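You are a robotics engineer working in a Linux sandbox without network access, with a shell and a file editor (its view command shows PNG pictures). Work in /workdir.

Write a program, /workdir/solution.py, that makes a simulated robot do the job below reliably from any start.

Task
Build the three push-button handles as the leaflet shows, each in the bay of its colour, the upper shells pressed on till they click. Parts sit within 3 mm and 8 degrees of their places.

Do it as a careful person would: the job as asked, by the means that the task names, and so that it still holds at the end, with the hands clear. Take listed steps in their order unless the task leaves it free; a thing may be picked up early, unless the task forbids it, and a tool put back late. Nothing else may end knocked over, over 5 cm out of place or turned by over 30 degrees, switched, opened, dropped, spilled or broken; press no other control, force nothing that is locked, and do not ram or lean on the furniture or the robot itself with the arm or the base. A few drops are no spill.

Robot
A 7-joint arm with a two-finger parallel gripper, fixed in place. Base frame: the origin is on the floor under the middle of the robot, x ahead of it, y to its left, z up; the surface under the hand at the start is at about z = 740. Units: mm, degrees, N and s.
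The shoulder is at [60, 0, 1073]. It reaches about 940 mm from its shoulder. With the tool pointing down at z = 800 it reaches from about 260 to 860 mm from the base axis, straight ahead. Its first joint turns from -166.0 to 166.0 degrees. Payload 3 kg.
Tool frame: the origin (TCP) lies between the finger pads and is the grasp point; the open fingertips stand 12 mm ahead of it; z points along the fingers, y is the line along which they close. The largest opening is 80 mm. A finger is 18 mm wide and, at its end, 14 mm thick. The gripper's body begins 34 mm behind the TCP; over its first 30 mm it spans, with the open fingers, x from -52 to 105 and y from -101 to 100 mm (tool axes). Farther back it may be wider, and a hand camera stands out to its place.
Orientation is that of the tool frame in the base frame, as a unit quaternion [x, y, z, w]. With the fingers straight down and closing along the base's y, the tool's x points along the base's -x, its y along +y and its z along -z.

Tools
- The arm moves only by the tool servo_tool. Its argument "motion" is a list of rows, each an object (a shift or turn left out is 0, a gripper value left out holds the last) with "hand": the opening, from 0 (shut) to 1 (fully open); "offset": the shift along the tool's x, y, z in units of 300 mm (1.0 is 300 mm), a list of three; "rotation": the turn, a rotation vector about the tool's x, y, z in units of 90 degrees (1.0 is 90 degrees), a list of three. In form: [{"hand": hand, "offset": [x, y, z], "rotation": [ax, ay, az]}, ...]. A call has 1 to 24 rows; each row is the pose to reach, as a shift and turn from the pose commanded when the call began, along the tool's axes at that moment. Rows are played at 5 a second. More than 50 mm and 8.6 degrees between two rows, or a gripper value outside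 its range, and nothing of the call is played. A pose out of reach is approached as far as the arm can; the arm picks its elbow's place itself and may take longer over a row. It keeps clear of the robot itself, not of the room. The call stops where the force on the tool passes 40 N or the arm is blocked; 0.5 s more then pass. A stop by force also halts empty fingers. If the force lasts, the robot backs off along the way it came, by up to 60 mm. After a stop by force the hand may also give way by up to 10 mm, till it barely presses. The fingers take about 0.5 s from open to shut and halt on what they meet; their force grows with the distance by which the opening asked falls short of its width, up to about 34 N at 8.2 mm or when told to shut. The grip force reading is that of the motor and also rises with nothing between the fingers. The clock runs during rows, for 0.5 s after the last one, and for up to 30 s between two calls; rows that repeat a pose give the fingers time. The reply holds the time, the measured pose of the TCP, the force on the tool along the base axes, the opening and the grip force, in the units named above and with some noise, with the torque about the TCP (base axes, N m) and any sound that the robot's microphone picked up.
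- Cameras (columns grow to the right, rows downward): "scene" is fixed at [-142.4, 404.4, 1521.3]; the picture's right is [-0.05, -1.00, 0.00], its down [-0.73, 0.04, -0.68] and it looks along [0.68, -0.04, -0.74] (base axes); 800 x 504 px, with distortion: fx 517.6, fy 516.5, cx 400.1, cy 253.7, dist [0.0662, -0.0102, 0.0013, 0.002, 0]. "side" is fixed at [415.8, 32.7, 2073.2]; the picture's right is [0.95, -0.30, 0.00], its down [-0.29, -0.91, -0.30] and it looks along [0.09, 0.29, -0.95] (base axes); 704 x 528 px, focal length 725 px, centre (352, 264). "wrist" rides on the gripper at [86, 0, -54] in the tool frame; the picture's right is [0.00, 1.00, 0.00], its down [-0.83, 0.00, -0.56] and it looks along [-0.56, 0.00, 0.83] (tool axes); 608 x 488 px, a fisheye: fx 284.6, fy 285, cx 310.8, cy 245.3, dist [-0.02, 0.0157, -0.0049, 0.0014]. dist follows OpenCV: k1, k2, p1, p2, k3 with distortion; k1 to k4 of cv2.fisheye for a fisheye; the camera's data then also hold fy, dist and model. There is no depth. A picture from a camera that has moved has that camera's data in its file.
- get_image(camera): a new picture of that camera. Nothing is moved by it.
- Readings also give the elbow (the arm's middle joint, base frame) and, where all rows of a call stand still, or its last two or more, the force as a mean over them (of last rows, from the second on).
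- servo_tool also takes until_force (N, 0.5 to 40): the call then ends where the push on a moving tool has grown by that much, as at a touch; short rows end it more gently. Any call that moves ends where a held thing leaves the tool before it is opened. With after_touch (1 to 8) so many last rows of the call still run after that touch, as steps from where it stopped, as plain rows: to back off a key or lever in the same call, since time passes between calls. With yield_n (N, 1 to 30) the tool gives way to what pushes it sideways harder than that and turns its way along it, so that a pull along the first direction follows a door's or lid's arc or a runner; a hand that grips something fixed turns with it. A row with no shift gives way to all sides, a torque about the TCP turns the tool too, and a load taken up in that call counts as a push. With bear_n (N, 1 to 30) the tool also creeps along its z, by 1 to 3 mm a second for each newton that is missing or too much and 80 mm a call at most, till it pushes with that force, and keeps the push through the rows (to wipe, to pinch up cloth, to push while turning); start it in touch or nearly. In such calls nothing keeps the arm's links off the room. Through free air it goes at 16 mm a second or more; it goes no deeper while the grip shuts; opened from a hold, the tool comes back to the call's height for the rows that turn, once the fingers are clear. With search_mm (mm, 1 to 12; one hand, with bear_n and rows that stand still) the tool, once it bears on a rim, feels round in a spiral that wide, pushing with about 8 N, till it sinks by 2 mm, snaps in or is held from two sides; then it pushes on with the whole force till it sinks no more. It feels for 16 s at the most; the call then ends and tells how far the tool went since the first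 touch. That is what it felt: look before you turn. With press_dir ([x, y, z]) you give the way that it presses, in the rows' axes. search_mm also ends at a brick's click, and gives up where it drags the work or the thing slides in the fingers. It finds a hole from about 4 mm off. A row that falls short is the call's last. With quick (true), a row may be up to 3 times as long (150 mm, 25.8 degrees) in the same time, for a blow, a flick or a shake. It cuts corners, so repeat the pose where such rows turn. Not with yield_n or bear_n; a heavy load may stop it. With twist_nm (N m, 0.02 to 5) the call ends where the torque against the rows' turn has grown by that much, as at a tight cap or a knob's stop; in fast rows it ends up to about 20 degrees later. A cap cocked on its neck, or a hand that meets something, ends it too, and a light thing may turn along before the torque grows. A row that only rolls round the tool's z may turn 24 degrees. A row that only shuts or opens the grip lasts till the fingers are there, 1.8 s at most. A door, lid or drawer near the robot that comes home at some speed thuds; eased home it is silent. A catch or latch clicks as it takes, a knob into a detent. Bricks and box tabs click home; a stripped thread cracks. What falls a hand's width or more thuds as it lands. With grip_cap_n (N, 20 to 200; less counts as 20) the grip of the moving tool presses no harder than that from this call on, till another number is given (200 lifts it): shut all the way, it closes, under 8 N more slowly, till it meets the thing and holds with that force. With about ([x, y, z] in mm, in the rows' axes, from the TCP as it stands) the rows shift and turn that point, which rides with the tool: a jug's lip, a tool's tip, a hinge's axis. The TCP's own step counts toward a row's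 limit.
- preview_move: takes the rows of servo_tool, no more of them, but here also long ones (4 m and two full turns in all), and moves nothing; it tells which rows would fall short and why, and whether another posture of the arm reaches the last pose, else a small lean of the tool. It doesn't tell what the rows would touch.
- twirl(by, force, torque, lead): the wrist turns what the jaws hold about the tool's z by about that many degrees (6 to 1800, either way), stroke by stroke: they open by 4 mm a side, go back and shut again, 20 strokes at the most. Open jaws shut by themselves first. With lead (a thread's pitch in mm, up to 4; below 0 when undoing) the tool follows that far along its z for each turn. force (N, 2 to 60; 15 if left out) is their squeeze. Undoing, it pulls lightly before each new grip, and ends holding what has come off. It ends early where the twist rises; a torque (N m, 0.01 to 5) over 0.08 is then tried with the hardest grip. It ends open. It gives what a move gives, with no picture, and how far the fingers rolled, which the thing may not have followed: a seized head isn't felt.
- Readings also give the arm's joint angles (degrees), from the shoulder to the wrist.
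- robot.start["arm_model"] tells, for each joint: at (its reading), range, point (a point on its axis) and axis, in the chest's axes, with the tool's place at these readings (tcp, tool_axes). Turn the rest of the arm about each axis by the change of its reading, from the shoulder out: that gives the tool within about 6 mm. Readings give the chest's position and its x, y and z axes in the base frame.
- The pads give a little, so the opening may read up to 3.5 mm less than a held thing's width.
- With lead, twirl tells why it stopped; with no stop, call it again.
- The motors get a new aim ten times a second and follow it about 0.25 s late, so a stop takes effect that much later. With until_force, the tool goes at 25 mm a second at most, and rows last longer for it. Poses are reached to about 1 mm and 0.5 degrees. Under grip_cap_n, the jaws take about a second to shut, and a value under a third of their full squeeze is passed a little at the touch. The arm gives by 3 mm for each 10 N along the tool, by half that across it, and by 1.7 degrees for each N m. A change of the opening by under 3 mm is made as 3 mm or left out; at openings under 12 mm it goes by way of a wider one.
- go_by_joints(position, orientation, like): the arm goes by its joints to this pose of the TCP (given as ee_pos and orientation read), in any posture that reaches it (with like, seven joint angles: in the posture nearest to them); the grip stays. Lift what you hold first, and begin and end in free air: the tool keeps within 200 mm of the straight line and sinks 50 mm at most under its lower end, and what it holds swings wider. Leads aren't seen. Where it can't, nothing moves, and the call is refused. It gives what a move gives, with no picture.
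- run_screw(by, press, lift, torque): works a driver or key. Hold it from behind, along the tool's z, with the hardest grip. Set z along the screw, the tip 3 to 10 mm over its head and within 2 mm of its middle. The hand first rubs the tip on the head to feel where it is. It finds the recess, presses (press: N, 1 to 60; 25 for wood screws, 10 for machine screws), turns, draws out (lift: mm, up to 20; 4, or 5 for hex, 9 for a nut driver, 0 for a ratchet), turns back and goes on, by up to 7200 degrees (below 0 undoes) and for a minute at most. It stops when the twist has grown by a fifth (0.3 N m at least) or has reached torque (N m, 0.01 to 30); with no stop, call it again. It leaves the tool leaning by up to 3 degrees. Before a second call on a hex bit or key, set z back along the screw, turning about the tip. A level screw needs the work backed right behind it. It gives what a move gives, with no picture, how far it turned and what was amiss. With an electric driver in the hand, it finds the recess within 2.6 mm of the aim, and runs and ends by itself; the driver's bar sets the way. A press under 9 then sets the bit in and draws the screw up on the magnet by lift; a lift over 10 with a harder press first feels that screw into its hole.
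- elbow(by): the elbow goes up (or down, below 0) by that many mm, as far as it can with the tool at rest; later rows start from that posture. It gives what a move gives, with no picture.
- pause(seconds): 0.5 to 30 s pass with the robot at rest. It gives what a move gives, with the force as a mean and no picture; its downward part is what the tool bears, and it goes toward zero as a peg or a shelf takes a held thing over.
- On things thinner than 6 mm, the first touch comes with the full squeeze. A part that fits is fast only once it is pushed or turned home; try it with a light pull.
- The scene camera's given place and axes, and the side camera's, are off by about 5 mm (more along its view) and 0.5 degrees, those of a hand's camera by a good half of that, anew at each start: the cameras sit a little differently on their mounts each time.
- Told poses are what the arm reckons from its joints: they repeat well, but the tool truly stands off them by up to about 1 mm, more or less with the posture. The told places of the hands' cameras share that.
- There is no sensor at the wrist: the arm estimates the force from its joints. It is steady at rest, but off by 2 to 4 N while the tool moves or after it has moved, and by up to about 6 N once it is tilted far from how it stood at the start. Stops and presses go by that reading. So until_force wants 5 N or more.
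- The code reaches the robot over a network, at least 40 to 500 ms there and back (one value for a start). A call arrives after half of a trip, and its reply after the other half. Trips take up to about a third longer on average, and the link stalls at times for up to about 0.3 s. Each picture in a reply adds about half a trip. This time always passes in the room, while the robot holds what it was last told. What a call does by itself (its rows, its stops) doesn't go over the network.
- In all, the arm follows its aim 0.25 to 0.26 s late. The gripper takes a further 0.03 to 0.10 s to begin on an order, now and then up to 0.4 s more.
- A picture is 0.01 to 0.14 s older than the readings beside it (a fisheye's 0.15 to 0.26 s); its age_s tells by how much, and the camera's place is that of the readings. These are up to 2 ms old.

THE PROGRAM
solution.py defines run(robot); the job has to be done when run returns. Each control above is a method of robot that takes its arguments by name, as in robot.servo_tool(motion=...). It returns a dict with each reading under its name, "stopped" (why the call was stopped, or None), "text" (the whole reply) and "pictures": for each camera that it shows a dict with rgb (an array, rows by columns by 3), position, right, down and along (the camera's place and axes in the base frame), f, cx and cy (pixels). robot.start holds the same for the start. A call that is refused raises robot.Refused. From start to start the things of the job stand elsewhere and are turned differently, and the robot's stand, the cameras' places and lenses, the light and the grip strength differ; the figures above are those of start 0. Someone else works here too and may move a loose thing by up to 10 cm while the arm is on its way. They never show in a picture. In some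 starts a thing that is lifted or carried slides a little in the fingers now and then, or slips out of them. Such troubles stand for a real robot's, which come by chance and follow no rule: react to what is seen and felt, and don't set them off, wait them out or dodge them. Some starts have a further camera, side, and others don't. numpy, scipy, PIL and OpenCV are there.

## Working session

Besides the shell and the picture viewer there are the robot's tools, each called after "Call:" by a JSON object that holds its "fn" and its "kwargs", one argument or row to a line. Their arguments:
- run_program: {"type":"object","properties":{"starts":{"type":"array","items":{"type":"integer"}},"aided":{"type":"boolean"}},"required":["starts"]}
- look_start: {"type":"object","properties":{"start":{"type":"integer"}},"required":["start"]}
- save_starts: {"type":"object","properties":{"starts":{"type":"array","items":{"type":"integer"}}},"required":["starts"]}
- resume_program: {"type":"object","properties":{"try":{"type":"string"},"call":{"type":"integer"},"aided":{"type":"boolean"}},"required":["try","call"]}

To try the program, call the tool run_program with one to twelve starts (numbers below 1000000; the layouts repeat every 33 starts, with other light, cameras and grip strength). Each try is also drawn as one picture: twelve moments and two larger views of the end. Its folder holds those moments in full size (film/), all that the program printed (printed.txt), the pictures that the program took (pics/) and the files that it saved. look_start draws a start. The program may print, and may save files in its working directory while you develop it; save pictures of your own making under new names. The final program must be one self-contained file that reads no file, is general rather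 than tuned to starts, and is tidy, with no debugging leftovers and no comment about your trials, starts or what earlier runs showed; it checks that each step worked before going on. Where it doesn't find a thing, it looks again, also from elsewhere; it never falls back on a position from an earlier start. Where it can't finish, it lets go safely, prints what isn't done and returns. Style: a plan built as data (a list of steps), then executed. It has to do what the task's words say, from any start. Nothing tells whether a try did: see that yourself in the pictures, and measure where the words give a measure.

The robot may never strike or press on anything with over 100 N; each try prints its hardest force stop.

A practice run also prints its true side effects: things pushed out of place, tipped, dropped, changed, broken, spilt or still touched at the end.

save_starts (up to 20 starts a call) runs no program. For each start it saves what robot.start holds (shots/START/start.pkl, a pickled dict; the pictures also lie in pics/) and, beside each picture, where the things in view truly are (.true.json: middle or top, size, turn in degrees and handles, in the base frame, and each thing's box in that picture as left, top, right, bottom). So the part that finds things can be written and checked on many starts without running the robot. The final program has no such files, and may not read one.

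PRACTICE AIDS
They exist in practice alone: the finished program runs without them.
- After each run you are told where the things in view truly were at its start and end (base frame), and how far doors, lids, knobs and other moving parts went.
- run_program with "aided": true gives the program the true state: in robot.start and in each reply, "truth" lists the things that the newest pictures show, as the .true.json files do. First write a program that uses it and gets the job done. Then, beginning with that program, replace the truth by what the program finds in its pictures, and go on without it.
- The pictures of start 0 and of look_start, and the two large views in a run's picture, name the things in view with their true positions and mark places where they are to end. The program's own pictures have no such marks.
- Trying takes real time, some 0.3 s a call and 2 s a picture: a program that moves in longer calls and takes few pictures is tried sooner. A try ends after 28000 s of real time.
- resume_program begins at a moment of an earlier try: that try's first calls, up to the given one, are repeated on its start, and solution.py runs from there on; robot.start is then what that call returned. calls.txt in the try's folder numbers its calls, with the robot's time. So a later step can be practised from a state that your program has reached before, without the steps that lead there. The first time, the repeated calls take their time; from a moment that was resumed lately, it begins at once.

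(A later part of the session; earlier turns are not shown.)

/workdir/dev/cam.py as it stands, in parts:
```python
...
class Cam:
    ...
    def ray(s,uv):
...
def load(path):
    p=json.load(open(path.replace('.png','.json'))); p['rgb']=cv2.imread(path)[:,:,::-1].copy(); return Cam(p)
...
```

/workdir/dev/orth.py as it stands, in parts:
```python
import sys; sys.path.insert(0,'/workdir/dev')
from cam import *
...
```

```bash
cd /workdir; ls runs/006_start16; cat runs/006_start16/printed.txt | cut -c1-330
```

```text
calls.txt
film
film.png
log.pkl
pics
printed.txt
solution.py
STOP stopped in row 11: the arm was blocked (hand on something outside); the commanded pose is now the measured one
1 80.0 0.0
0.75 60.0 0.1
0.5 40.0 0.0
0.25 20.0 0.0
0.0 0.0 21.7
[ 0.05 -0.05  0.26] [-0.05  0.05 -0.26] [0. 0. 0.] [-0.05  0.05 -0.26] [0. 0. 0.] [1.8, -0.5, -1.8]
[ 0.04 -0.21  0.14] [-0.04  0.21 -0.14] [0. 0. 0.] [-0.04  0.21 -0.14] [0. 0. 0.] [1.8, -0.5, -1.8]
[ 0.52  0.38 -0.28] [ 0.38 -0.08  0.28] [0. 0. 0.] [ 0.38 -0.08  0.28] [0. 0. 0.] [0.7, -1.0, -1.2]
[-0.51 -0.25  0.02] [-0.19 -0.25 -0.02] [0. 0. 0.] [-0.19 -0.25 -0.02] [0. 0. 0.] [1.0, -0.8, -0.7]
[-0.93 -0.09 -0.5 ] [ 0.03 -0.31  0.5 ] [0. 0. 0.] [ 0.03 -0.31  0.5 ] [0. 0. 0.] [0.5, -0.6, 0.0]
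[-0.29 -0.22 -0.13] [0.29 0.22 0.13] [0. 0. 0.] [0.29 0.22 0.13] [0. 0. 0.] [0.4, -0.6, 0.0]
[ 0.16  0.42 -0.05] [-0.16 -0.42  0.05] [0. 0. 0.] [-0.16 -0.42  0.05] [0. 0. 0.] [0.5, -0.6, 0.0]
[ 6.83 -3.33  1.76] [-0.03  1.03 -0.66] [0. 0. 0.] [-0.03  1.13 -0.76] [0. 0. 0.] [-0.3, -0.5, -1.6]
[ 4.52  0.47 -3.72] [ 0.38 -0.27  0.22] [0. 0. 0.] [ 0.18 -0.77  0.52] [0. 0. 0.] [-1.3, 0.1, -0.8]
[-4.61 -2.29  1.1 ] [-0.49  0.19 -0.3 ] [0. 0. 0.] [-0.29  0.19 -0.3 ] [0. 0. 0.] [1.9, -0.5, 0.0]
[-5.05 -1.05 -0.8 ] [ 0.25 -0.15  0.1 ] [0. 0. 0.] [ 0.45 -0.05 -0.  ] [0. 0. 0.] [0.7, 0.1, -0.3]
[2.7  1.07 1.78] [-0.4  -0.47  0.22] [0. 0. 0.] [-0.4  -0.27  0.02] [0. 0. 0.] [1.3, -0.4, -0.8]
[-3.27 -0.65  3.92] [ 0.57  0.25 -0.22] [0. 0. 0.] [ 0.57  0.15 -0.42] [0. 0. 0.] [1.1, -0.4, -0.8]
[ 7.47 -6.3   7.57] [-0.67  0.3   0.63] [ 0.11 -0.   -0.  ] [-0.67  0.3   0.43] [0. 0. 0.] [-0.3, -0.6, -1.6]
790 0 {'stopped': None, 'text': 'every row is in reach', 'every row is in reach': '', 'pictures': {}}
800 0 {'stopped': None, 'text': 'every row is in reach', 'every row is in reach': '', 'pictures': {}}
820 10 {'stopped': None, 'text': 'every row is in reach', 'every row is in reach': '', 'pictures': {}}
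830 10 {'stopped': None, 'text': 'every row is in reach', 'every row is in reach': '', 'pictures': {}}
845 20 {'stopped': None, 'text': 'every row is in reach', 'every row is in reach': '', 'pictures': {}}
855 20 {'stopped': None, 'text': 'every row is in reach', 'every row is in reach': '', 'pictures': {}}
865 30 {'stopped': None, 'text': 'every row is in reach', 'every row is in reach': '', 'pictures': {}}
875 30 {'stopped': None, 'text': 'every row is in reach', 'every row is in reach': '', 'pictures': {}}
875 40 {'stopped': None, 'text': 'every row is in reach', 'every row is in reach': '', 'pictures': {}}
885 40 {'stopped': None, 'text': 'every row is in reach', 'every row is in reach': '', 'pictures': {}}
885 50 {'stopped': None, 'text': 'every row is in reach', 'every row is in reach': '', 'pictures': {}}
```

```bash
cd /workdir && python3 -c "
import pickle,numpy as np,cv2
L=pickle.load(open('runs/006_start16/log.pkl','rb'))
for i,(t,r,p) in enumerate(L): print(i,t,r['time_s'],r['ee_pos'],r['wrist_force']) if i%1==0 and i<20 or abs(np.array(r['wrist_force'])).max()>4 else 0
H=[p['rgb'][:,:,::-1] for t,r,p in L if t=='hand']
cv2.imwrite('v/a.png',np.hstack([cv2.resize(h[20:480,130:670],None,fx=1.7,fy=1.7,interpolation=cv2.INTER_CUBIC) for h in H]))
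"
```

```text
0 jig 4.1 [648.2, -105.8, 877.2] [-1.1, -0.8, 1.1]
1 jig 7.1 [674.1, -95.1, 877.8] [-0.6, -0.5, -1.1]
2 jig 10.2 [684.8, -69.2, 877.9] [-1.7, -0.9, -0.9]
3 jig 13.3 [673.9, -42.6, 877.3] [-0.2, -1.0, -0.8]
4 jig 16.3 [647.6, -32.7, 877.8] [-0.9, -1.1, -0.5]
5 jig 18.8 [648.3, -97.9, 879.5] [0.0, 0.0, -0.1]
6 jig 23.1 [607.6, -69.1, 876.6] [-0.7, 1.8, 0.3]
7 jig 27.4 [647.5, -39.8, 880.2] [-0.6, 0.3, -2.2]
8 jig 30.2 [648.2, -121.0, 873.4] [-0.3, -0.9, -0.3]
9 jig 34.4 [700.1, -68.4, 873.2] [0.2, -1.2, -0.2]
10 jig 36.9 [687.1, -129.5, 797.5] [0.7, -0.7, -0.1]
11 jig 39.3 [711.1, -129.0, 804.6] [-0.6, 0.9, -1.2]
12 jig 42.6 [688.0, -68.9, 796.7] [-0.8, -2.2, -0.3]
13 jig 45.1 [711.8, -69.9, 804.7] [-0.9, -0.4, -0.6]
14 jig 47.5 [687.6, -8.7, 796.8] [0.3, -0.7, -0.1]
15 jig 50.7 [711.4, -7.9, 804.3] [-0.2, 0.6, 0.0]
16 jig 55.1 [649.0, -61.6, 800.8] [0.4, 1.3, -0.7]
17 jig 58.8 [647.8, -68.2, 801.6] [0.1, -1.9, -0.1]
18 lower 62.6 [474.7, -116.4, 790.2] [0.6, -0.5, -0.1]
19 lower 65.5 [472.7, -37.5, 791.7] [0.7, -0.1, -0.1]
```

View /workdir/runs/006_start16/film.png

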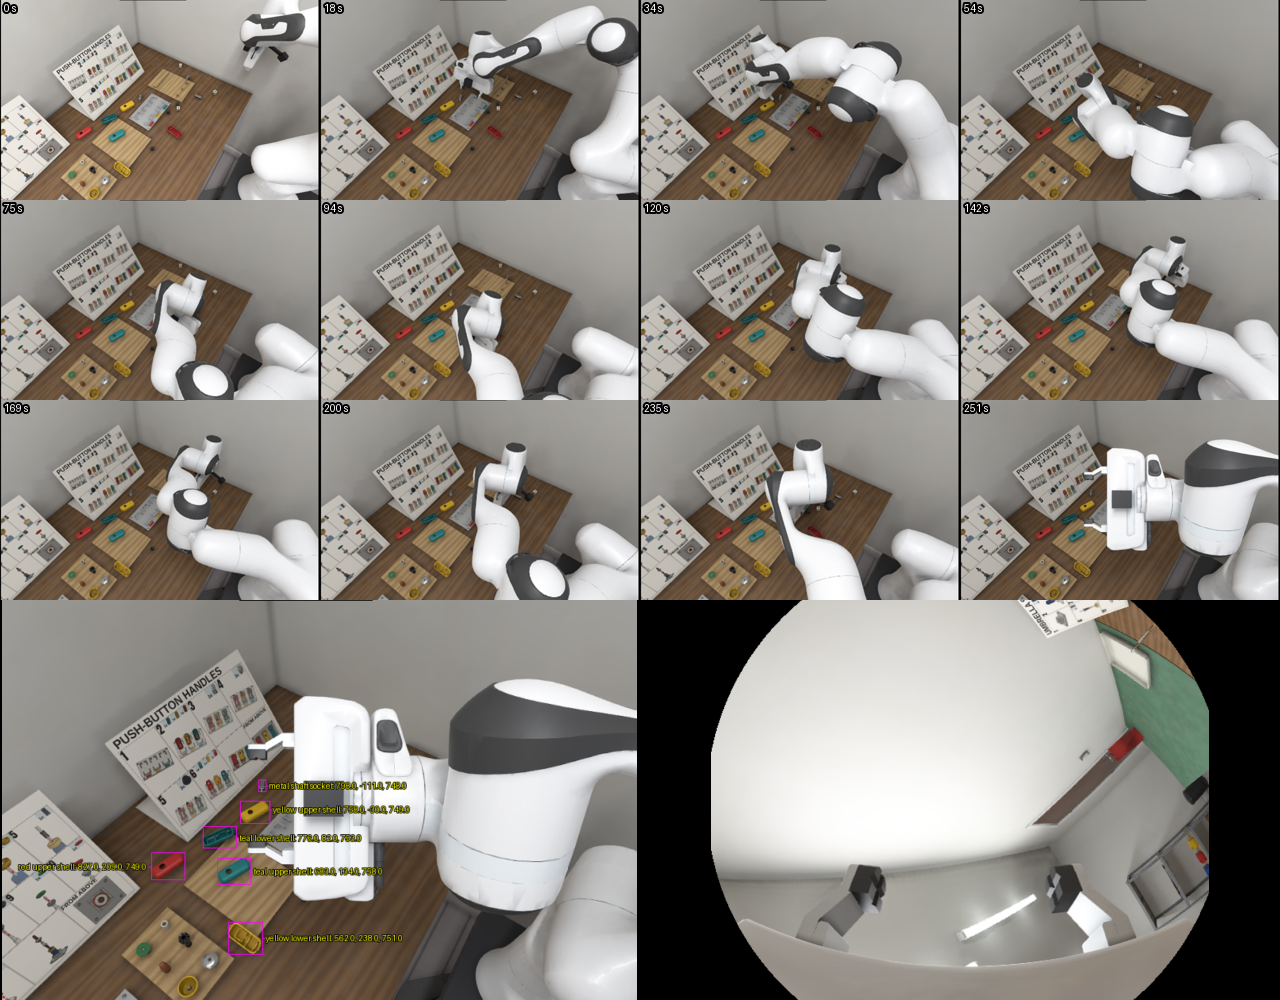

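View /workdir/v/a.png

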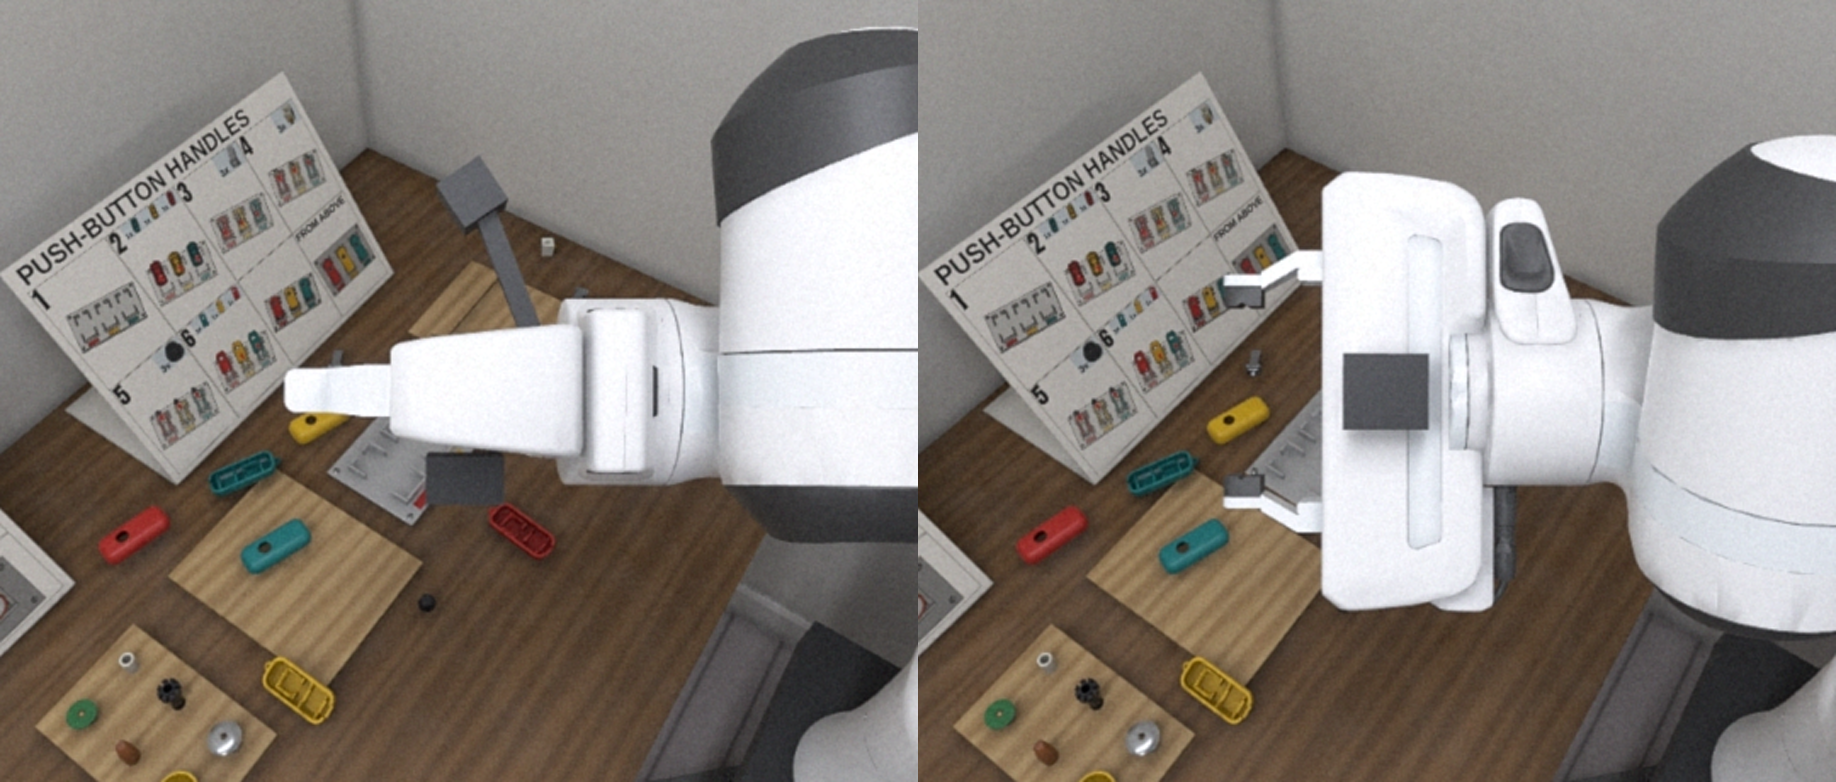

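```bash
cd /workdir && python3 -c "
import sys; sys.path.insert(0,'dev')
from cam import *; from mot import *
L=pickle.load(open('runs/006_start16/log.pkl','rb'))
for i,(t,r,p) in enumerate(L[:53]):
    R=Rot.from_quat(r['orientation']).as_matrix()
    if i>15: print(i,t,r['time_s'],r['ee_pos'],np.round(np.degrees(np.arccos(-R[2,2]))),np.round(np.degrees(np.arctan2(-R[1,0],-R[0,0]))),r['joint angles'],r['elbow'])
H=[(r,Cam(p)) for t,r,p in L if t=='hand']
def tool(i,x,y,axis,val):
    r,c=H[i]; R=Rot.from_quat(r['orientation']).as_matrix(); uv=np.array([(x-918*i)/1.7+130,y/1.7+20])
    o=R.T@(c.pos-r['ee_pos']); d=R.T@c.ray(uv); return (o+d*(val-o[axis])/d[axis]).round(1)
for q in [(285,372),(285,410),(390,366),(390,415)]: print('finger',tool(0,*q,1,-55))
for q in [(392,347),(392,435),(580,326),(580,455),(640,310),(640,470)]: print('body',tool(0,*q,1,-98))
for q in [(437,183),(480,157),(508,203),(465,231),(427,503),(503,503),(427,455)]: print('cam',tool(0,*q,1,-13))
for q in [(1225,277),(1225,284),(1229,308),(1263,276),(1263,306),(1300,252),(1320,252),(1320,281),(1300,272)]: print('fin',tool(1,*q,0,-9))
for q in [(1323,185),(1340,172),(1323,597),(1340,610),(1492,200),(1492,608)]: print('b',tool(1,*q,0,-15))
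for q in [(1343,354),(1428,429)]: print('box',tool(1,*q,0,-52))
"
```

```text
16 jig 55.1 [649.0, -61.6, 800.8] 20.0 -100.0 [53.8, 58.2, -57.4, 112.4, 41.0, 43.8, 76.7] [289.0, 193.9, 1201.9]
17 jig 58.8 [647.8, -68.2, 801.6] 20.0 -161.0 [54.2, 98.6, -89.0, 95.2, 81.4, 99.9, 118.9] [310.2, 205.0, 1025.1]
18 lower 62.6 [474.7, -116.4, 790.2] 0.0 -90.0 [70.5, 71.7, -74.7, 141.7, 90.2, 66.4, 21.2] [237.2, 263.0, 1152.1]
19 lower 65.5 [472.7, -37.5, 791.7] 25.0 -60.0 [97.4, 79.5, -67.0, 148.6, 99.6, 44.6, 10.9] [95.1, 323.8, 1099.0]
20 lower 69.0 [473.5, -37.7, 791.1] 25.0 -0.0 [94.3, 80.1, -70.1, 154.8, 128.8, 62.2, -70.6] [114.1, 321.0, 1098.9]
21 lower 71.7 [551.4, -38.0, 790.7] 0.0 -0.0 [75.8, 82.8, -77.5, 130.4, 92.6, 75.8, -54.0] [215.1, 286.1, 1095.1]
22 lower 75.7 [473.9, -38.7, 791.7] 25.0 80.0 [71.6, 76.3, -78.4, 143.9, 103.0, 94.4, -152.5] [235.2, 270.1, 1131.9]
23 button 81.9 [508.1, 13.7, 790.2] 0.0 -90.0 [84.6, 68.7, -73.4, 138.6, 87.5, 63.2, 39.4] [167.1, 293.8, 1166.0]
24 button 84.8 [507.6, 92.9, 791.6] 25.0 -60.0 [105.6, 79.2, -69.1, 139.2, 83.6, 46.8, 35.4] [49.2, 325.1, 1103.1]
25 button 88.2 [507.8, 92.5, 791.6] 25.0 -0.0 [106.5, 79.3, -69.4, 146.1, 121.0, 51.5, -49.5] [43.9, 325.2, 1103.0]
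26 button 90.8 [585.6, 92.0, 790.8] 0.0 0.0 [83.7, 79.6, -76.0, 122.7, 88.6, 72.6, -37.7] [174.0, 304.1, 1110.1]
27 button 95.1 [507.6, 91.6, 790.8] 25.0 80.0 [86.3, 71.5, -75.9, 140.9, 107.4, 84.6, -136.6] [158.9, 300.0, 1153.9]
28 upper 101.3 [682.9, 56.3, 798.5] 0.0 -90.0 [65.3, 78.3, -73.8, 103.3, 81.5, 71.8, 55.1] [263.0, 251.9, 1115.0]
29 upper 104.1 [682.6, 134.8, 799.6] 25.0 -60.0 [80.3, 83.0, -71.7, 105.7, 70.0, 51.2, 45.0] [190.1, 299.2, 1086.1]
30 upper 107.6 [682.2, 134.0, 799.7] 25.0 0.0 [75.7, 68.0, -62.0, 113.2, 97.9, 36.1, -42.5] [206.1, 280.1, 1156.0]
31 upper 110.2 [761.0, 133.6, 798.3] 0.0 -0.0 [53.5, 74.6, -63.9, 80.2, 68.8, 68.3, -18.6] [306.0, 208.9, 1122.0]
32 upper 114.3 [682.7, 133.7, 799.1] 25.0 80.0 [54.7, 55.6, -54.0, 105.8, 85.3, 62.9, -123.3] [281.1, 197.1, 1211.9]
33 lying 120.7 [544.4, -265.4, 790.1] 0.0 -90.0 [37.5, 65.5, -67.6, 119.5, 77.6, 59.5, 16.2] [345.0, 123.0, 1176.1]
34 lying 123.5 [544.2, -186.1, 791.6] 25.0 -60.0 [60.3, 68.8, -64.0, 132.4, 96.1, 32.4, -11.4] [276.9, 231.0, 1153.0]
35 lying 126.9 [543.4, -187.2, 791.4] 25.0 0.0 [56.0, 68.8, -70.2, 136.1, 117.6, 58.3, -90.8] [295.2, 209.0, 1161.0]
36 lying 130.3 [621.8, -187.0, 790.5] 0.0 -0.0 [45.8, 76.0, -72.5, 110.7, 82.4, 69.0, -61.3] [334.1, 169.0, 1125.2]
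37 lying 135.3 [543.9, -187.9, 791.4] 25.0 80.0 [36.5, 63.3, -69.0, 120.4, 85.3, 83.0, -158.3] [344.0, 114.1, 1187.9]
38 socket 141.8 [478.2, -373.7, 790.5] 0.0 -90.0 [26.7, 75.4, -73.2, 117.1, 83.9, 68.8, 3.2] [374.0, 70.1, 1130.1]
39 socket 144.6 [479.1, -295.5, 789.2] 25.0 -60.0 [51.4, 78.7, -68.4, 135.1, 110.9, 44.3, -31.0] [316.9, 198.8, 1105.0]
40 socket 148.0 [477.4, -295.9, 790.1] 25.0 0.0 [43.7, 81.4, -75.1, 137.5, 120.9, 76.9, -100.2] [343.1, 160.8, 1099.0]
41 socket 150.7 [557.4, -296.1, 789.5] 0.0 -0.0 [37.2, 82.1, -76.3, 113.5, 87.9, 73.9, -75.0] [359.8, 126.9, 1097.1]
42 socket 154.9 [478.6, -297.1, 790.1] 25.0 80.0 [24.1, 72.0, -73.6, 117.5, 85.4, 92.5, -169.6] [372.9, 54.1, 1148.2]
43 catch 161.1 [419.3, -448.2, 791.3] 0.0 -90.0 [17.4, 81.6, -76.3, 114.6, 88.0, 73.7, -6.1] [385.0, 17.9, 1100.2]
44 catch 163.9 [418.7, -370.8, 791.8] 25.0 -60.0 [41.0, 81.9, -70.8, 136.2, 116.8, 51.9, -44.2] [350.0, 149.1, 1091.1]
45 catch 167.4 [417.9, -370.8, 791.4] 25.0 -0.0 [29.9, 80.2, -75.9, 135.4, 117.4, 80.6, -110.3] [373.0, 86.9, 1107.0]
46 catch 170.0 [497.2, -370.8, 790.7] 0.0 -0.0 [28.5, 82.3, -76.7, 114.7, 88.4, 74.6, -85.1] [375.8, 80.0, 1096.0]
47 catch 174.8 [431.5, -357.6, 790.7] 22.0 69.0 [17.5, 72.8, -74.2, 117.9, 84.8, 90.2, -166.4] [378.0, 17.1, 1145.0]
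48 cups 180.6 [575.0, -367.0, 793.0] 0.0 -90.0 [24.4, 81.8, -75.4, 101.7, 84.9, 74.1, 14.5] [381.0, 58.0, 1097.0]
49 cups 183.6 [574.7, -288.0, 793.5] 25.0 -60.0 [47.8, 82.3, -70.2, 121.2, 100.9, 45.1, -16.8] [329.9, 183.1, 1088.0]
50 cups 187.0 [573.8, -289.0, 793.2] 25.0 -0.0 [40.8, 80.1, -74.0, 123.6, 117.2, 69.5, -90.6] [349.9, 146.1, 1105.2]
51 cups 189.7 [652.9, -288.8, 792.3] 0.0 -0.0 [29.8, 83.3, -75.6, 94.8, 84.0, 75.1, -63.2] [374.0, 88.1, 1090.1]
52 cups 193.7 [574.5, -290.2, 792.9] 25.0 80.0 [20.6, 72.2, -70.2, 103.0, 85.7, 90.7, -158.6] [377.1, 36.0, 1142.8]
finger [ 10.3 -55.   11.1]
finger [ -5.3 -55.   11.1]
finger [ 12.8 -55.  -31.9]
finger [ -7.4 -55.  -32. ]
body [ 18.2 -98.  -35.9]
body [-13.7 -98.  -35.9]
body [  25.9  -98.  -104. ]
body [ -20.9  -98.  -104. ]
body [  31.6  -98.  -125.6]
body [ -26.3  -98.  -125.6]
cam [ 98.  -13.  -50.2]
cam [109.8 -13.  -69.9]
cam [ 88.9 -13.  -82.7]
cam [ 76.1 -13.  -63.1]
cam [-48.6 -13.  -45.8]
cam [-48.6 -13.  -80.5]
cam [-26.6 -13.  -45.7]
fin [ -9.  -55.9  10.6]
fin [ -9.  -52.6  10.6]
fin [ -9.  -41.5   8.8]
fin [ -9.  -56.4  -6.9]
fin [ -9.  -42.5  -6.9]
fin [ -9.  -67.5 -24. ]
fin [ -9.  -67.5 -33.2]
fin [ -9.  -54.1 -33.2]
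fin [ -9.  -58.2 -24. ]
b [-15.  -96.9 -35. ]
b [ -15.  -102.8  -42.7]
b [-15.   90.7 -35.1]
b [-15.   96.5 -42.8]
b [ -15.   -90.1 -111.8]
b [ -15.    95.5 -111.7]
box [-52.  -18.2 -45.4]
box [-52.   13.  -80.6]
```

```bash
cd /workdir && python3 -c "
import pickle,numpy as np,cv2
L=pickle.load(open('runs/006_start16/log.pkl','rb'))
I=[p['rgb'][::-1,::-1,::-1] for t,r,p in L]
def z(i,x,y,w,h,k): return cv2.resize(I[i][y:y+h,x:x+w],None,fx=k,fy=k,interpolation=cv2.INTER_CUBIC)
cv2.imwrite('v/a.png',np.vstack([np.hstack([z(12,150,150,300,300,3),z(13,150,130,300,300,3)]),np.hstack([z(16,150,130,300,300,3),z(2,150,150,300,300,3)])]))
cv2.imwrite('v/b.png',np.vstack([np.hstack([z(19,187,80,220,170,4),z(20,187,130,220,170,4)]),np.hstack([z(22,187,130,220,170,4),z(29,187,130,220,170,4)])]))
"
```

```text
(no output)
```

View /workdir/v/a.png

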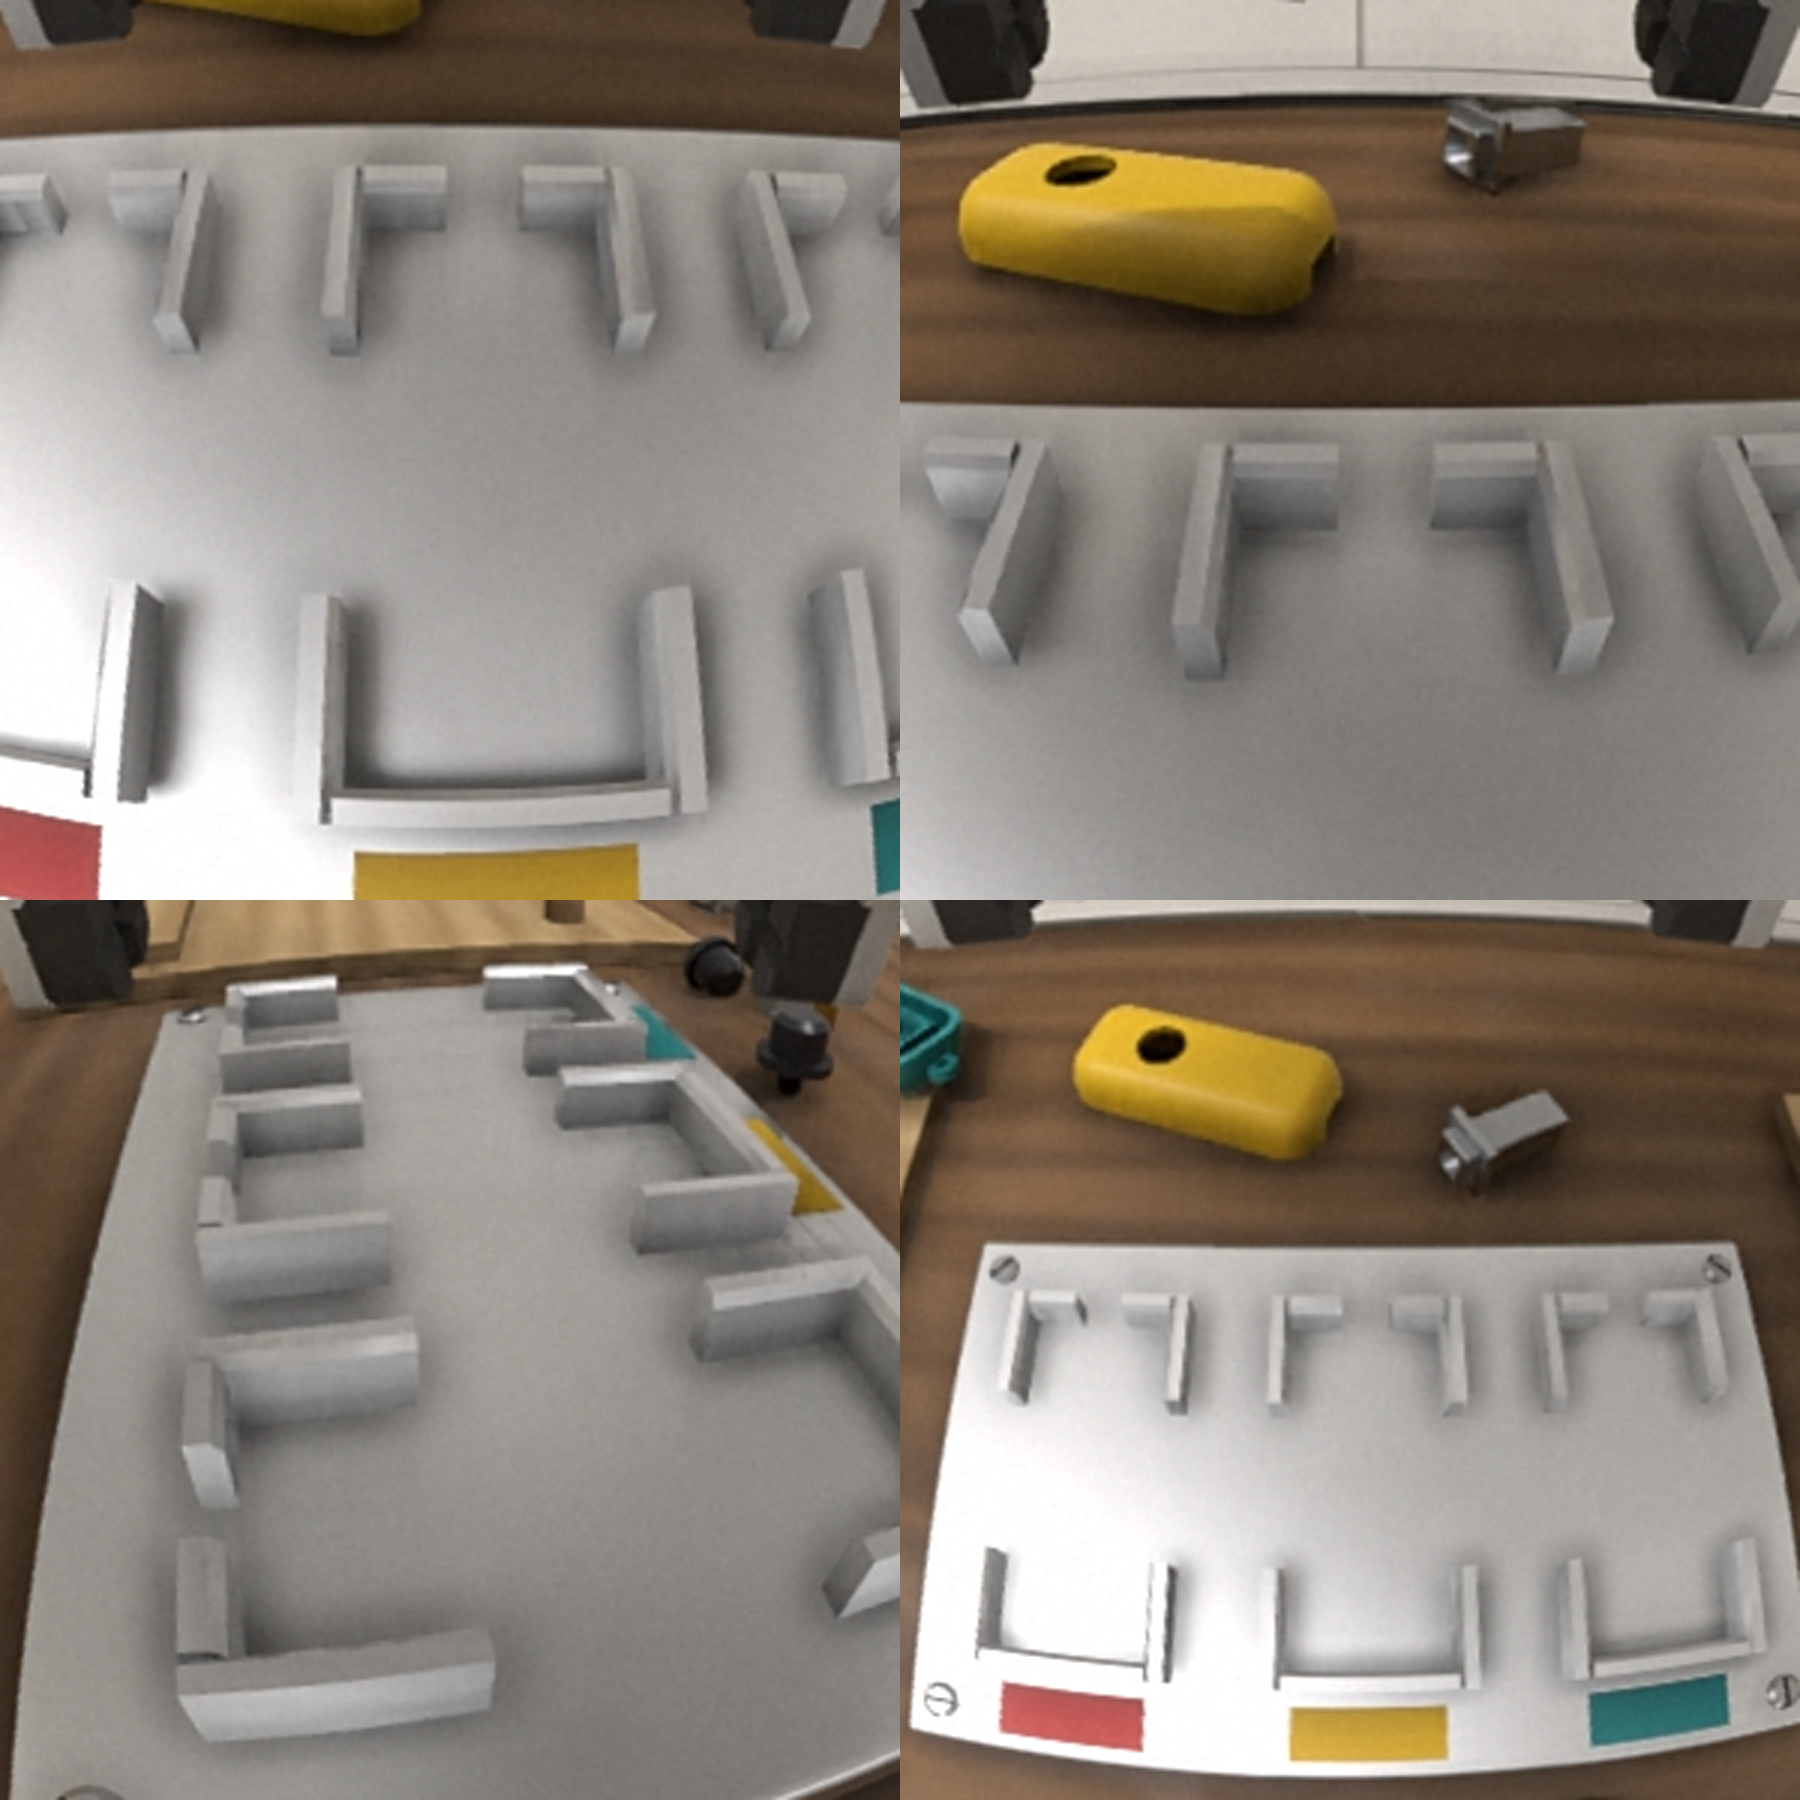

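```bash
mkdir -p /workdir/src && cd /workdir && cat > src/a_base.py <<'EOF'
import itertools
import math

import cv2
import numpy as np
from scipy import ndimage
from scipy.spatial import ConvexHull
from scipy.spatial.transform import Rotation

# ---------------------------------------------------------------- poses (4 x 4, mm)

X, Y, Z = np.eye(3)


def pose(place=(0, 0, 0), axes=None):
    T = np.eye(4)
    T[:3, 3] = place
    if axes is not None:
        T[:3, :3] = axes
    return T


def shift(x, y, z):
    return pose((x, y, z))


def turn(axis, degrees):
    return pose(axes=cv2.Rodrigues(np.asarray(axis, float) * math.radians(degrees))[0])


def twist(v):
    """The pose for a shift v[:3] and a rotation vector v[3:] in radians."""
    return pose(v[:3], cv2.Rodrigues(np.array(v[3:6], float))[0])


def inv(T):
    return pose(-T[:3, :3].T @ T[:3, 3], T[:3, :3].T)


def apply(T, points):
    return np.asarray(points, float) @ T[:3, :3].T + T[:3, 3]


def rotvec(T):
    return Rotation.from_matrix(T[:3, :3]).as_rotvec()


def apart(A, B):
    """Distance (mm) and angle (degrees) between two poses."""
    cos = (np.sum(A[:3, :3] * B[:3, :3]) - 1) / 2
    return np.linalg.norm(A[:3, 3] - B[:3, 3]), math.degrees(math.acos(min(1.0, max(-1.0, cos))))


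def unit(v):
    v = np.asarray(v, float)
    return v / (np.linalg.norm(v, axis=-1, keepdims=True) + 1e-12)


def heading(v):
    return math.degrees(math.atan2(v[1], v[0]))


def align(a, b):
    """The smallest turn that takes direction a to direction b."""
    axis = np.cross(a, b)
    return turn(unit(axis), math.degrees(math.atan2(np.linalg.norm(axis), np.dot(a, b))))


def about(point, T):
    """T carried out about a point instead of the origin."""
    return pose(point) @ T @ pose(-np.asarray(point, float))


def tool_pose(reading):
    return pose(reading["ee_pos"], Rotation.from_quat(reading["orientation"]).as_matrix())


DOWN = pose(axes=np.diag([-1.0, 1.0, -1.0]))

EOF
cat > src/b_view.py <<'EOF'
# ---------------------------------------------------------------- pictures


class View:
    """One picture with its camera: projection, rays and sampling."""

    def __init__(self, picture, mount=None, gap=80.0):
        u, _, vt = np.linalg.svd(np.array([picture[k] for k in ("right", "down", "along")], float).T)
        self.told = pose(picture["position"], u @ vt)
        self.pose = self.told if mount is None else self.told @ mount
        self.focal = np.array([picture["f"], picture.get("fy", picture["f"])], float)
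        self.centre = np.array([picture["cx"], picture["cy"]], float)
        self.fisheye = picture.get("model") == "fisheye"
        self.dist = np.array(picture.get("dist", np.zeros(5)), float)
        self.gap = gap
        self.image = cv2.GaussianBlur(np.asarray(picture["rgb"], np.float32), (0, 0), 0.6)
        self.usable = np.ones(self.image.shape[:2], np.uint8)

    @property
    def eye(self):
        return self.pose[:3, 3]

    def lens(self, q):
        """Pixels of points given in the camera's own frame."""
        k = self.dist
        if self.fisheye:
            r = np.hypot(q[..., 0], q[..., 1]) + 1e-9
            t = np.arctan2(r, q[..., 2])
            s = t * t
            flat = q[..., :2] * (t * (1 + s * (k[0] + s * (k[1] + s * (k[2] + s * k[3])))) / r)[..., None]
        else:
            flat = np.clip(q[..., :2] / np.maximum(q[..., 2:], 1e-3), -1.5, 1.5)
            x, y = flat[..., 0], flat[..., 1]
            s = x * x + y * y
            g = 1 + s * (k[0] + s * (k[1] + s * k[4]))
            flat = np.stack([x * g + 2 * k[2] * x * y + k[3] * (s + 2 * x * x),
                             y * g + k[2] * (s + 2 * y * y) + 2 * k[3] * x * y], -1)
        return flat * self.focal + self.centre

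    def project(self, points):
        return self.lens((np.asarray(points, float) - self.eye) @ self.pose[:3, :3])

    def rays(self, pixels):
        pixels = np.asarray(pixels, float)
        flat = (pixels - self.centre) / self.focal
        for _ in range(6):
            if self.fisheye:
                t = np.linalg.norm(flat, axis=-1, keepdims=True) + 1e-9
                q = np.concatenate([flat * np.sin(t) / t, np.cos(t)], -1)
            else:
                q = np.concatenate([flat, np.ones_like(flat[..., :1])], -1)
            flat = flat + (pixels - self.lens(q)) / self.focal
        return unit(q) @ self.pose[:3, :3].T

    def on_level(self, pixels, z):
        d = self.rays(pixels)
        return self.eye + d * ((z - self.eye[2]) / d[..., 2])[..., None]

    def sample(self, pixels, layer=None, how=cv2.INTER_LINEAR):
        """Values of the picture (or of a layer of its size) at any array of pixels."""
        layer = self.image if layer is None else layer
        flat = np.asarray(pixels, np.float32).reshape(-1, 2)
        grid = np.zeros((len(flat) // 512 + 1, 512, 2), np.float32)
        grid.reshape(-1, 2)[:len(flat)] = flat
        values = cv2.remap(layer, grid, None, how).reshape((-1,) + layer.shape[2:])
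        return values[:len(flat)].reshape(np.shape(pixels)[:-1] + layer.shape[2:])

    def shows(self, pixels):
        return self.sample(pixels, self.usable, cv2.INTER_NEAREST) > 0

EOF
cat > src/c_shape.py <<'EOF'
# ---------------------------------------------------------------- shapes made of convex pieces


def box(xs, ys, zs):
    return np.array(list(itertools.product(xs, ys, zs)), float)


def ring(radius, z, x=0.0, n=24):
    a = np.arange(n) * 2 * np.pi / n
    return np.c_[x + radius * np.cos(a), radius * np.sin(a), np.full(n, float(z))]


def rounded(half_x, half_y, radius, z, n=6):
    """The outline of a rectangle with round corners."""
    out = []
    for k, (sx, sy) in enumerate(((1, 1), (-1, 1), (-1, -1), (1, -1))):
        a = (k + np.linspace(0, 1, n)) * np.pi / 2
        out.append(np.c_[sx * (half_x - radius) + radius * np.cos(a),
                         sy * (half_y - radius) + radius * np.sin(a), np.full(n, float(z))])
    return np.vstack(out)


def loop(points):
    return list(zip(points, np.roll(points, -1, 0)))


class Shape:
    """Convex pieces, with points along their edges and along lines drawn on them."""

    def __init__(self, pieces, lines=(), step=1.5, skip=None):
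        hulls = [ConvexHull(p) for p in pieces]
        self.pieces = [h.points[h.vertices] for h in hulls]
        self.corners = np.vstack(self.pieces)
        planes = [h.equations[np.unique(h.equations.round(4), axis=0, return_index=True)[1]] for h in hulls]
        self.planes = np.vstack(planes)
        self.first = np.cumsum([0] + [len(p) for p in planes[:-1]])
        edges = [(a, b, n, n, -1) for segments, n in lines for a, b in segments]
        for owner, h in enumerate(hulls):
            for i, corner in itertools.product(range(len(h.simplices)), range(3)):
                j = h.neighbors[i, corner]
                if j > i and h.equations[i, :3] @ h.equations[j, :3] < 0.9999:
                    a, b = h.points[np.delete(h.simplices[i], corner)]
                    edges.append((a, b, h.equations[i, :3], h.equations[j, :3], owner))
        rows = []
        for number, (a, b, n1, n2, owner) in enumerate(edges):
            a, b = np.asarray(a, float), np.asarray(b, float)
            length = np.linalg.norm(b - a)
            n = max(1, round(length / step))
            rows += [np.r_[a + (b - a) * (k + 0.5) / n, (b - a) / length, n1, n2, length / n, owner, number]
                     for k in range(n)]
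        rows = np.array(rows)
        within = self.depths(rows[:, :3]) < 0.02
        within[np.arange(len(rows)), rows[:, 13].astype(int)] = False
        drawn = rows[:, 13] < 0
        keep = drawn | ~within.any(1)
        if skip:
            keep &= drawn | ~skip(rows[:, :3])
        rows = rows[keep]
        self.points, self.along, self.left, self.right = (rows[:, i:i + 3] for i in (0, 3, 6, 9))
        self.length, self.edge = rows[:, 12], rows[:, 14].astype(int)
        self.sharp = (rows[:, 13] < 0) | (np.sum(self.left * self.right, 1) < 0.6)
        self.middle = (self.corners.min(0) + self.corners.max(0)) / 2
        self.radius = np.linalg.norm(self.corners - self.middle, axis=1).max()

    def depths(self, points):
        """For each point and piece, about how far outside the piece it lies."""
        return np.maximum.reduceat(points @ self.planes[:, :3].T + self.planes[:, 3], self.first, axis=1)

    def distance(self, points):
        return self.depths(points).min(1)

    def hides(self, points, eye, grow=-0.08):
        """Whether the shape lies between each point and the eye."""
        start = points @ self.planes[:, :3].T + self.planes[:, 3] - grow
        slope = (eye - points) @ self.planes[:, :3].T
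        t = -start / np.where(np.abs(slope) < 1e-9, 1e-9, slope)
        enter = np.maximum.reduceat(np.where(slope < 0, t, 0), self.first, axis=1)
        leave = np.minimum.reduceat(np.where(slope >= 0, t, 1), self.first, axis=1)
        return (np.maximum(enter, 0) < np.minimum(leave, 1)).any(1)

    def seen(self, eye):
        """The edge points that show from there, and which of them lie on the outline."""
        sight = unit(eye - self.points)
        a, b = np.sum(sight * self.left, 1), np.sum(sight * self.right, 1)
        outline = a * b < 0
        index = np.flatnonzero(outline | (self.sharp & (np.minimum(a, b) > 0.15)))
        index = index[~self.hides(self.points[index], eye)]
        return index, outline[index]

EOF
cat > dev/lib.py <<'EOF'
import glob,pickle,json,sys,time
sys.path.insert(0,'/workdir/dev')
for _f in sorted(glob.glob('/workdir/src/*.py')):
    exec(compile(open(_f).read(),_f,'exec'))
np.set_printoptions(precision=2,suppress=True,linewidth=170)
def loadpic(path):
    p=json.load(open(path.replace('.png','.json'))); p['rgb']=cv2.imread(path)[:,:,::-1].copy(); return p
def overlay(v,items,centre=None,half=80,k=4,flip=True,dots=True):
    c=v.project(centre if centre is not None else apply(items[0][1],items[0][0].middle))
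    M=np.array([[k,0,k*(half-c[0])],[0,k,k*(half-c[1])]],float)
    if flip: M=np.array([[-k,0,k*(half+c[0])],[0,-k,k*(half+c[1])]],float)
    n=int(2*half*k)
    im=cv2.warpAffine(np.clip(v.image,0,255).astype(np.uint8)[:,:,::-1],M,(n,n),flags=cv2.INTER_CUBIC)
    if dots:
      for (sh,T),col in zip(items,itertools.cycle([(0,255,0),(255,0,255),(255,255,0)])):
        i,o=sh.seen(apply(inv(T),v.eye)); uv=v.project(apply(T,sh.points[i]))@M[:,:2].T+M[:,2]
        for q in uv:
            if np.abs(q).max()<1e4: cv2.circle(im,(int(q[0]*8),int(q[1]*8)),7,col,-1,cv2.LINE_AA,3)
    return im
def sheet(ims,cols,path='/workdir/v/a.png'):
    ims=list(ims)
    while len(ims)%cols: ims.append(np.zeros_like(ims[0]))
    cv2.imwrite(path,np.vstack([np.hstack(ims[i:i+cols]) for i in range(0,len(ims),cols)]))
EOF
cat > dev/m1.py <<'EOF'
from lib import *
L=pickle.load(open('runs/006_start16/log.pkl','rb'))
V=[View(p) for t,r,p in L]
# ortho pictures of the jig
ims=[]
for i,z in ((2,748),(2,758)):
    v,u=np.mgrid[0:600,0:900]/4.
    P=np.stack([648+75-v,-69+112.5-u,0*u+z],-1)
    im=V[i].sample(V[i].project(P),how=cv2.INTER_CUBIC).clip(0,255).astype('u1')[:,:,::-1].copy(); ims.append(im)
sheet(ims,2)
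EOF
python3 dev/m1.py
```

```text
(no output)
```

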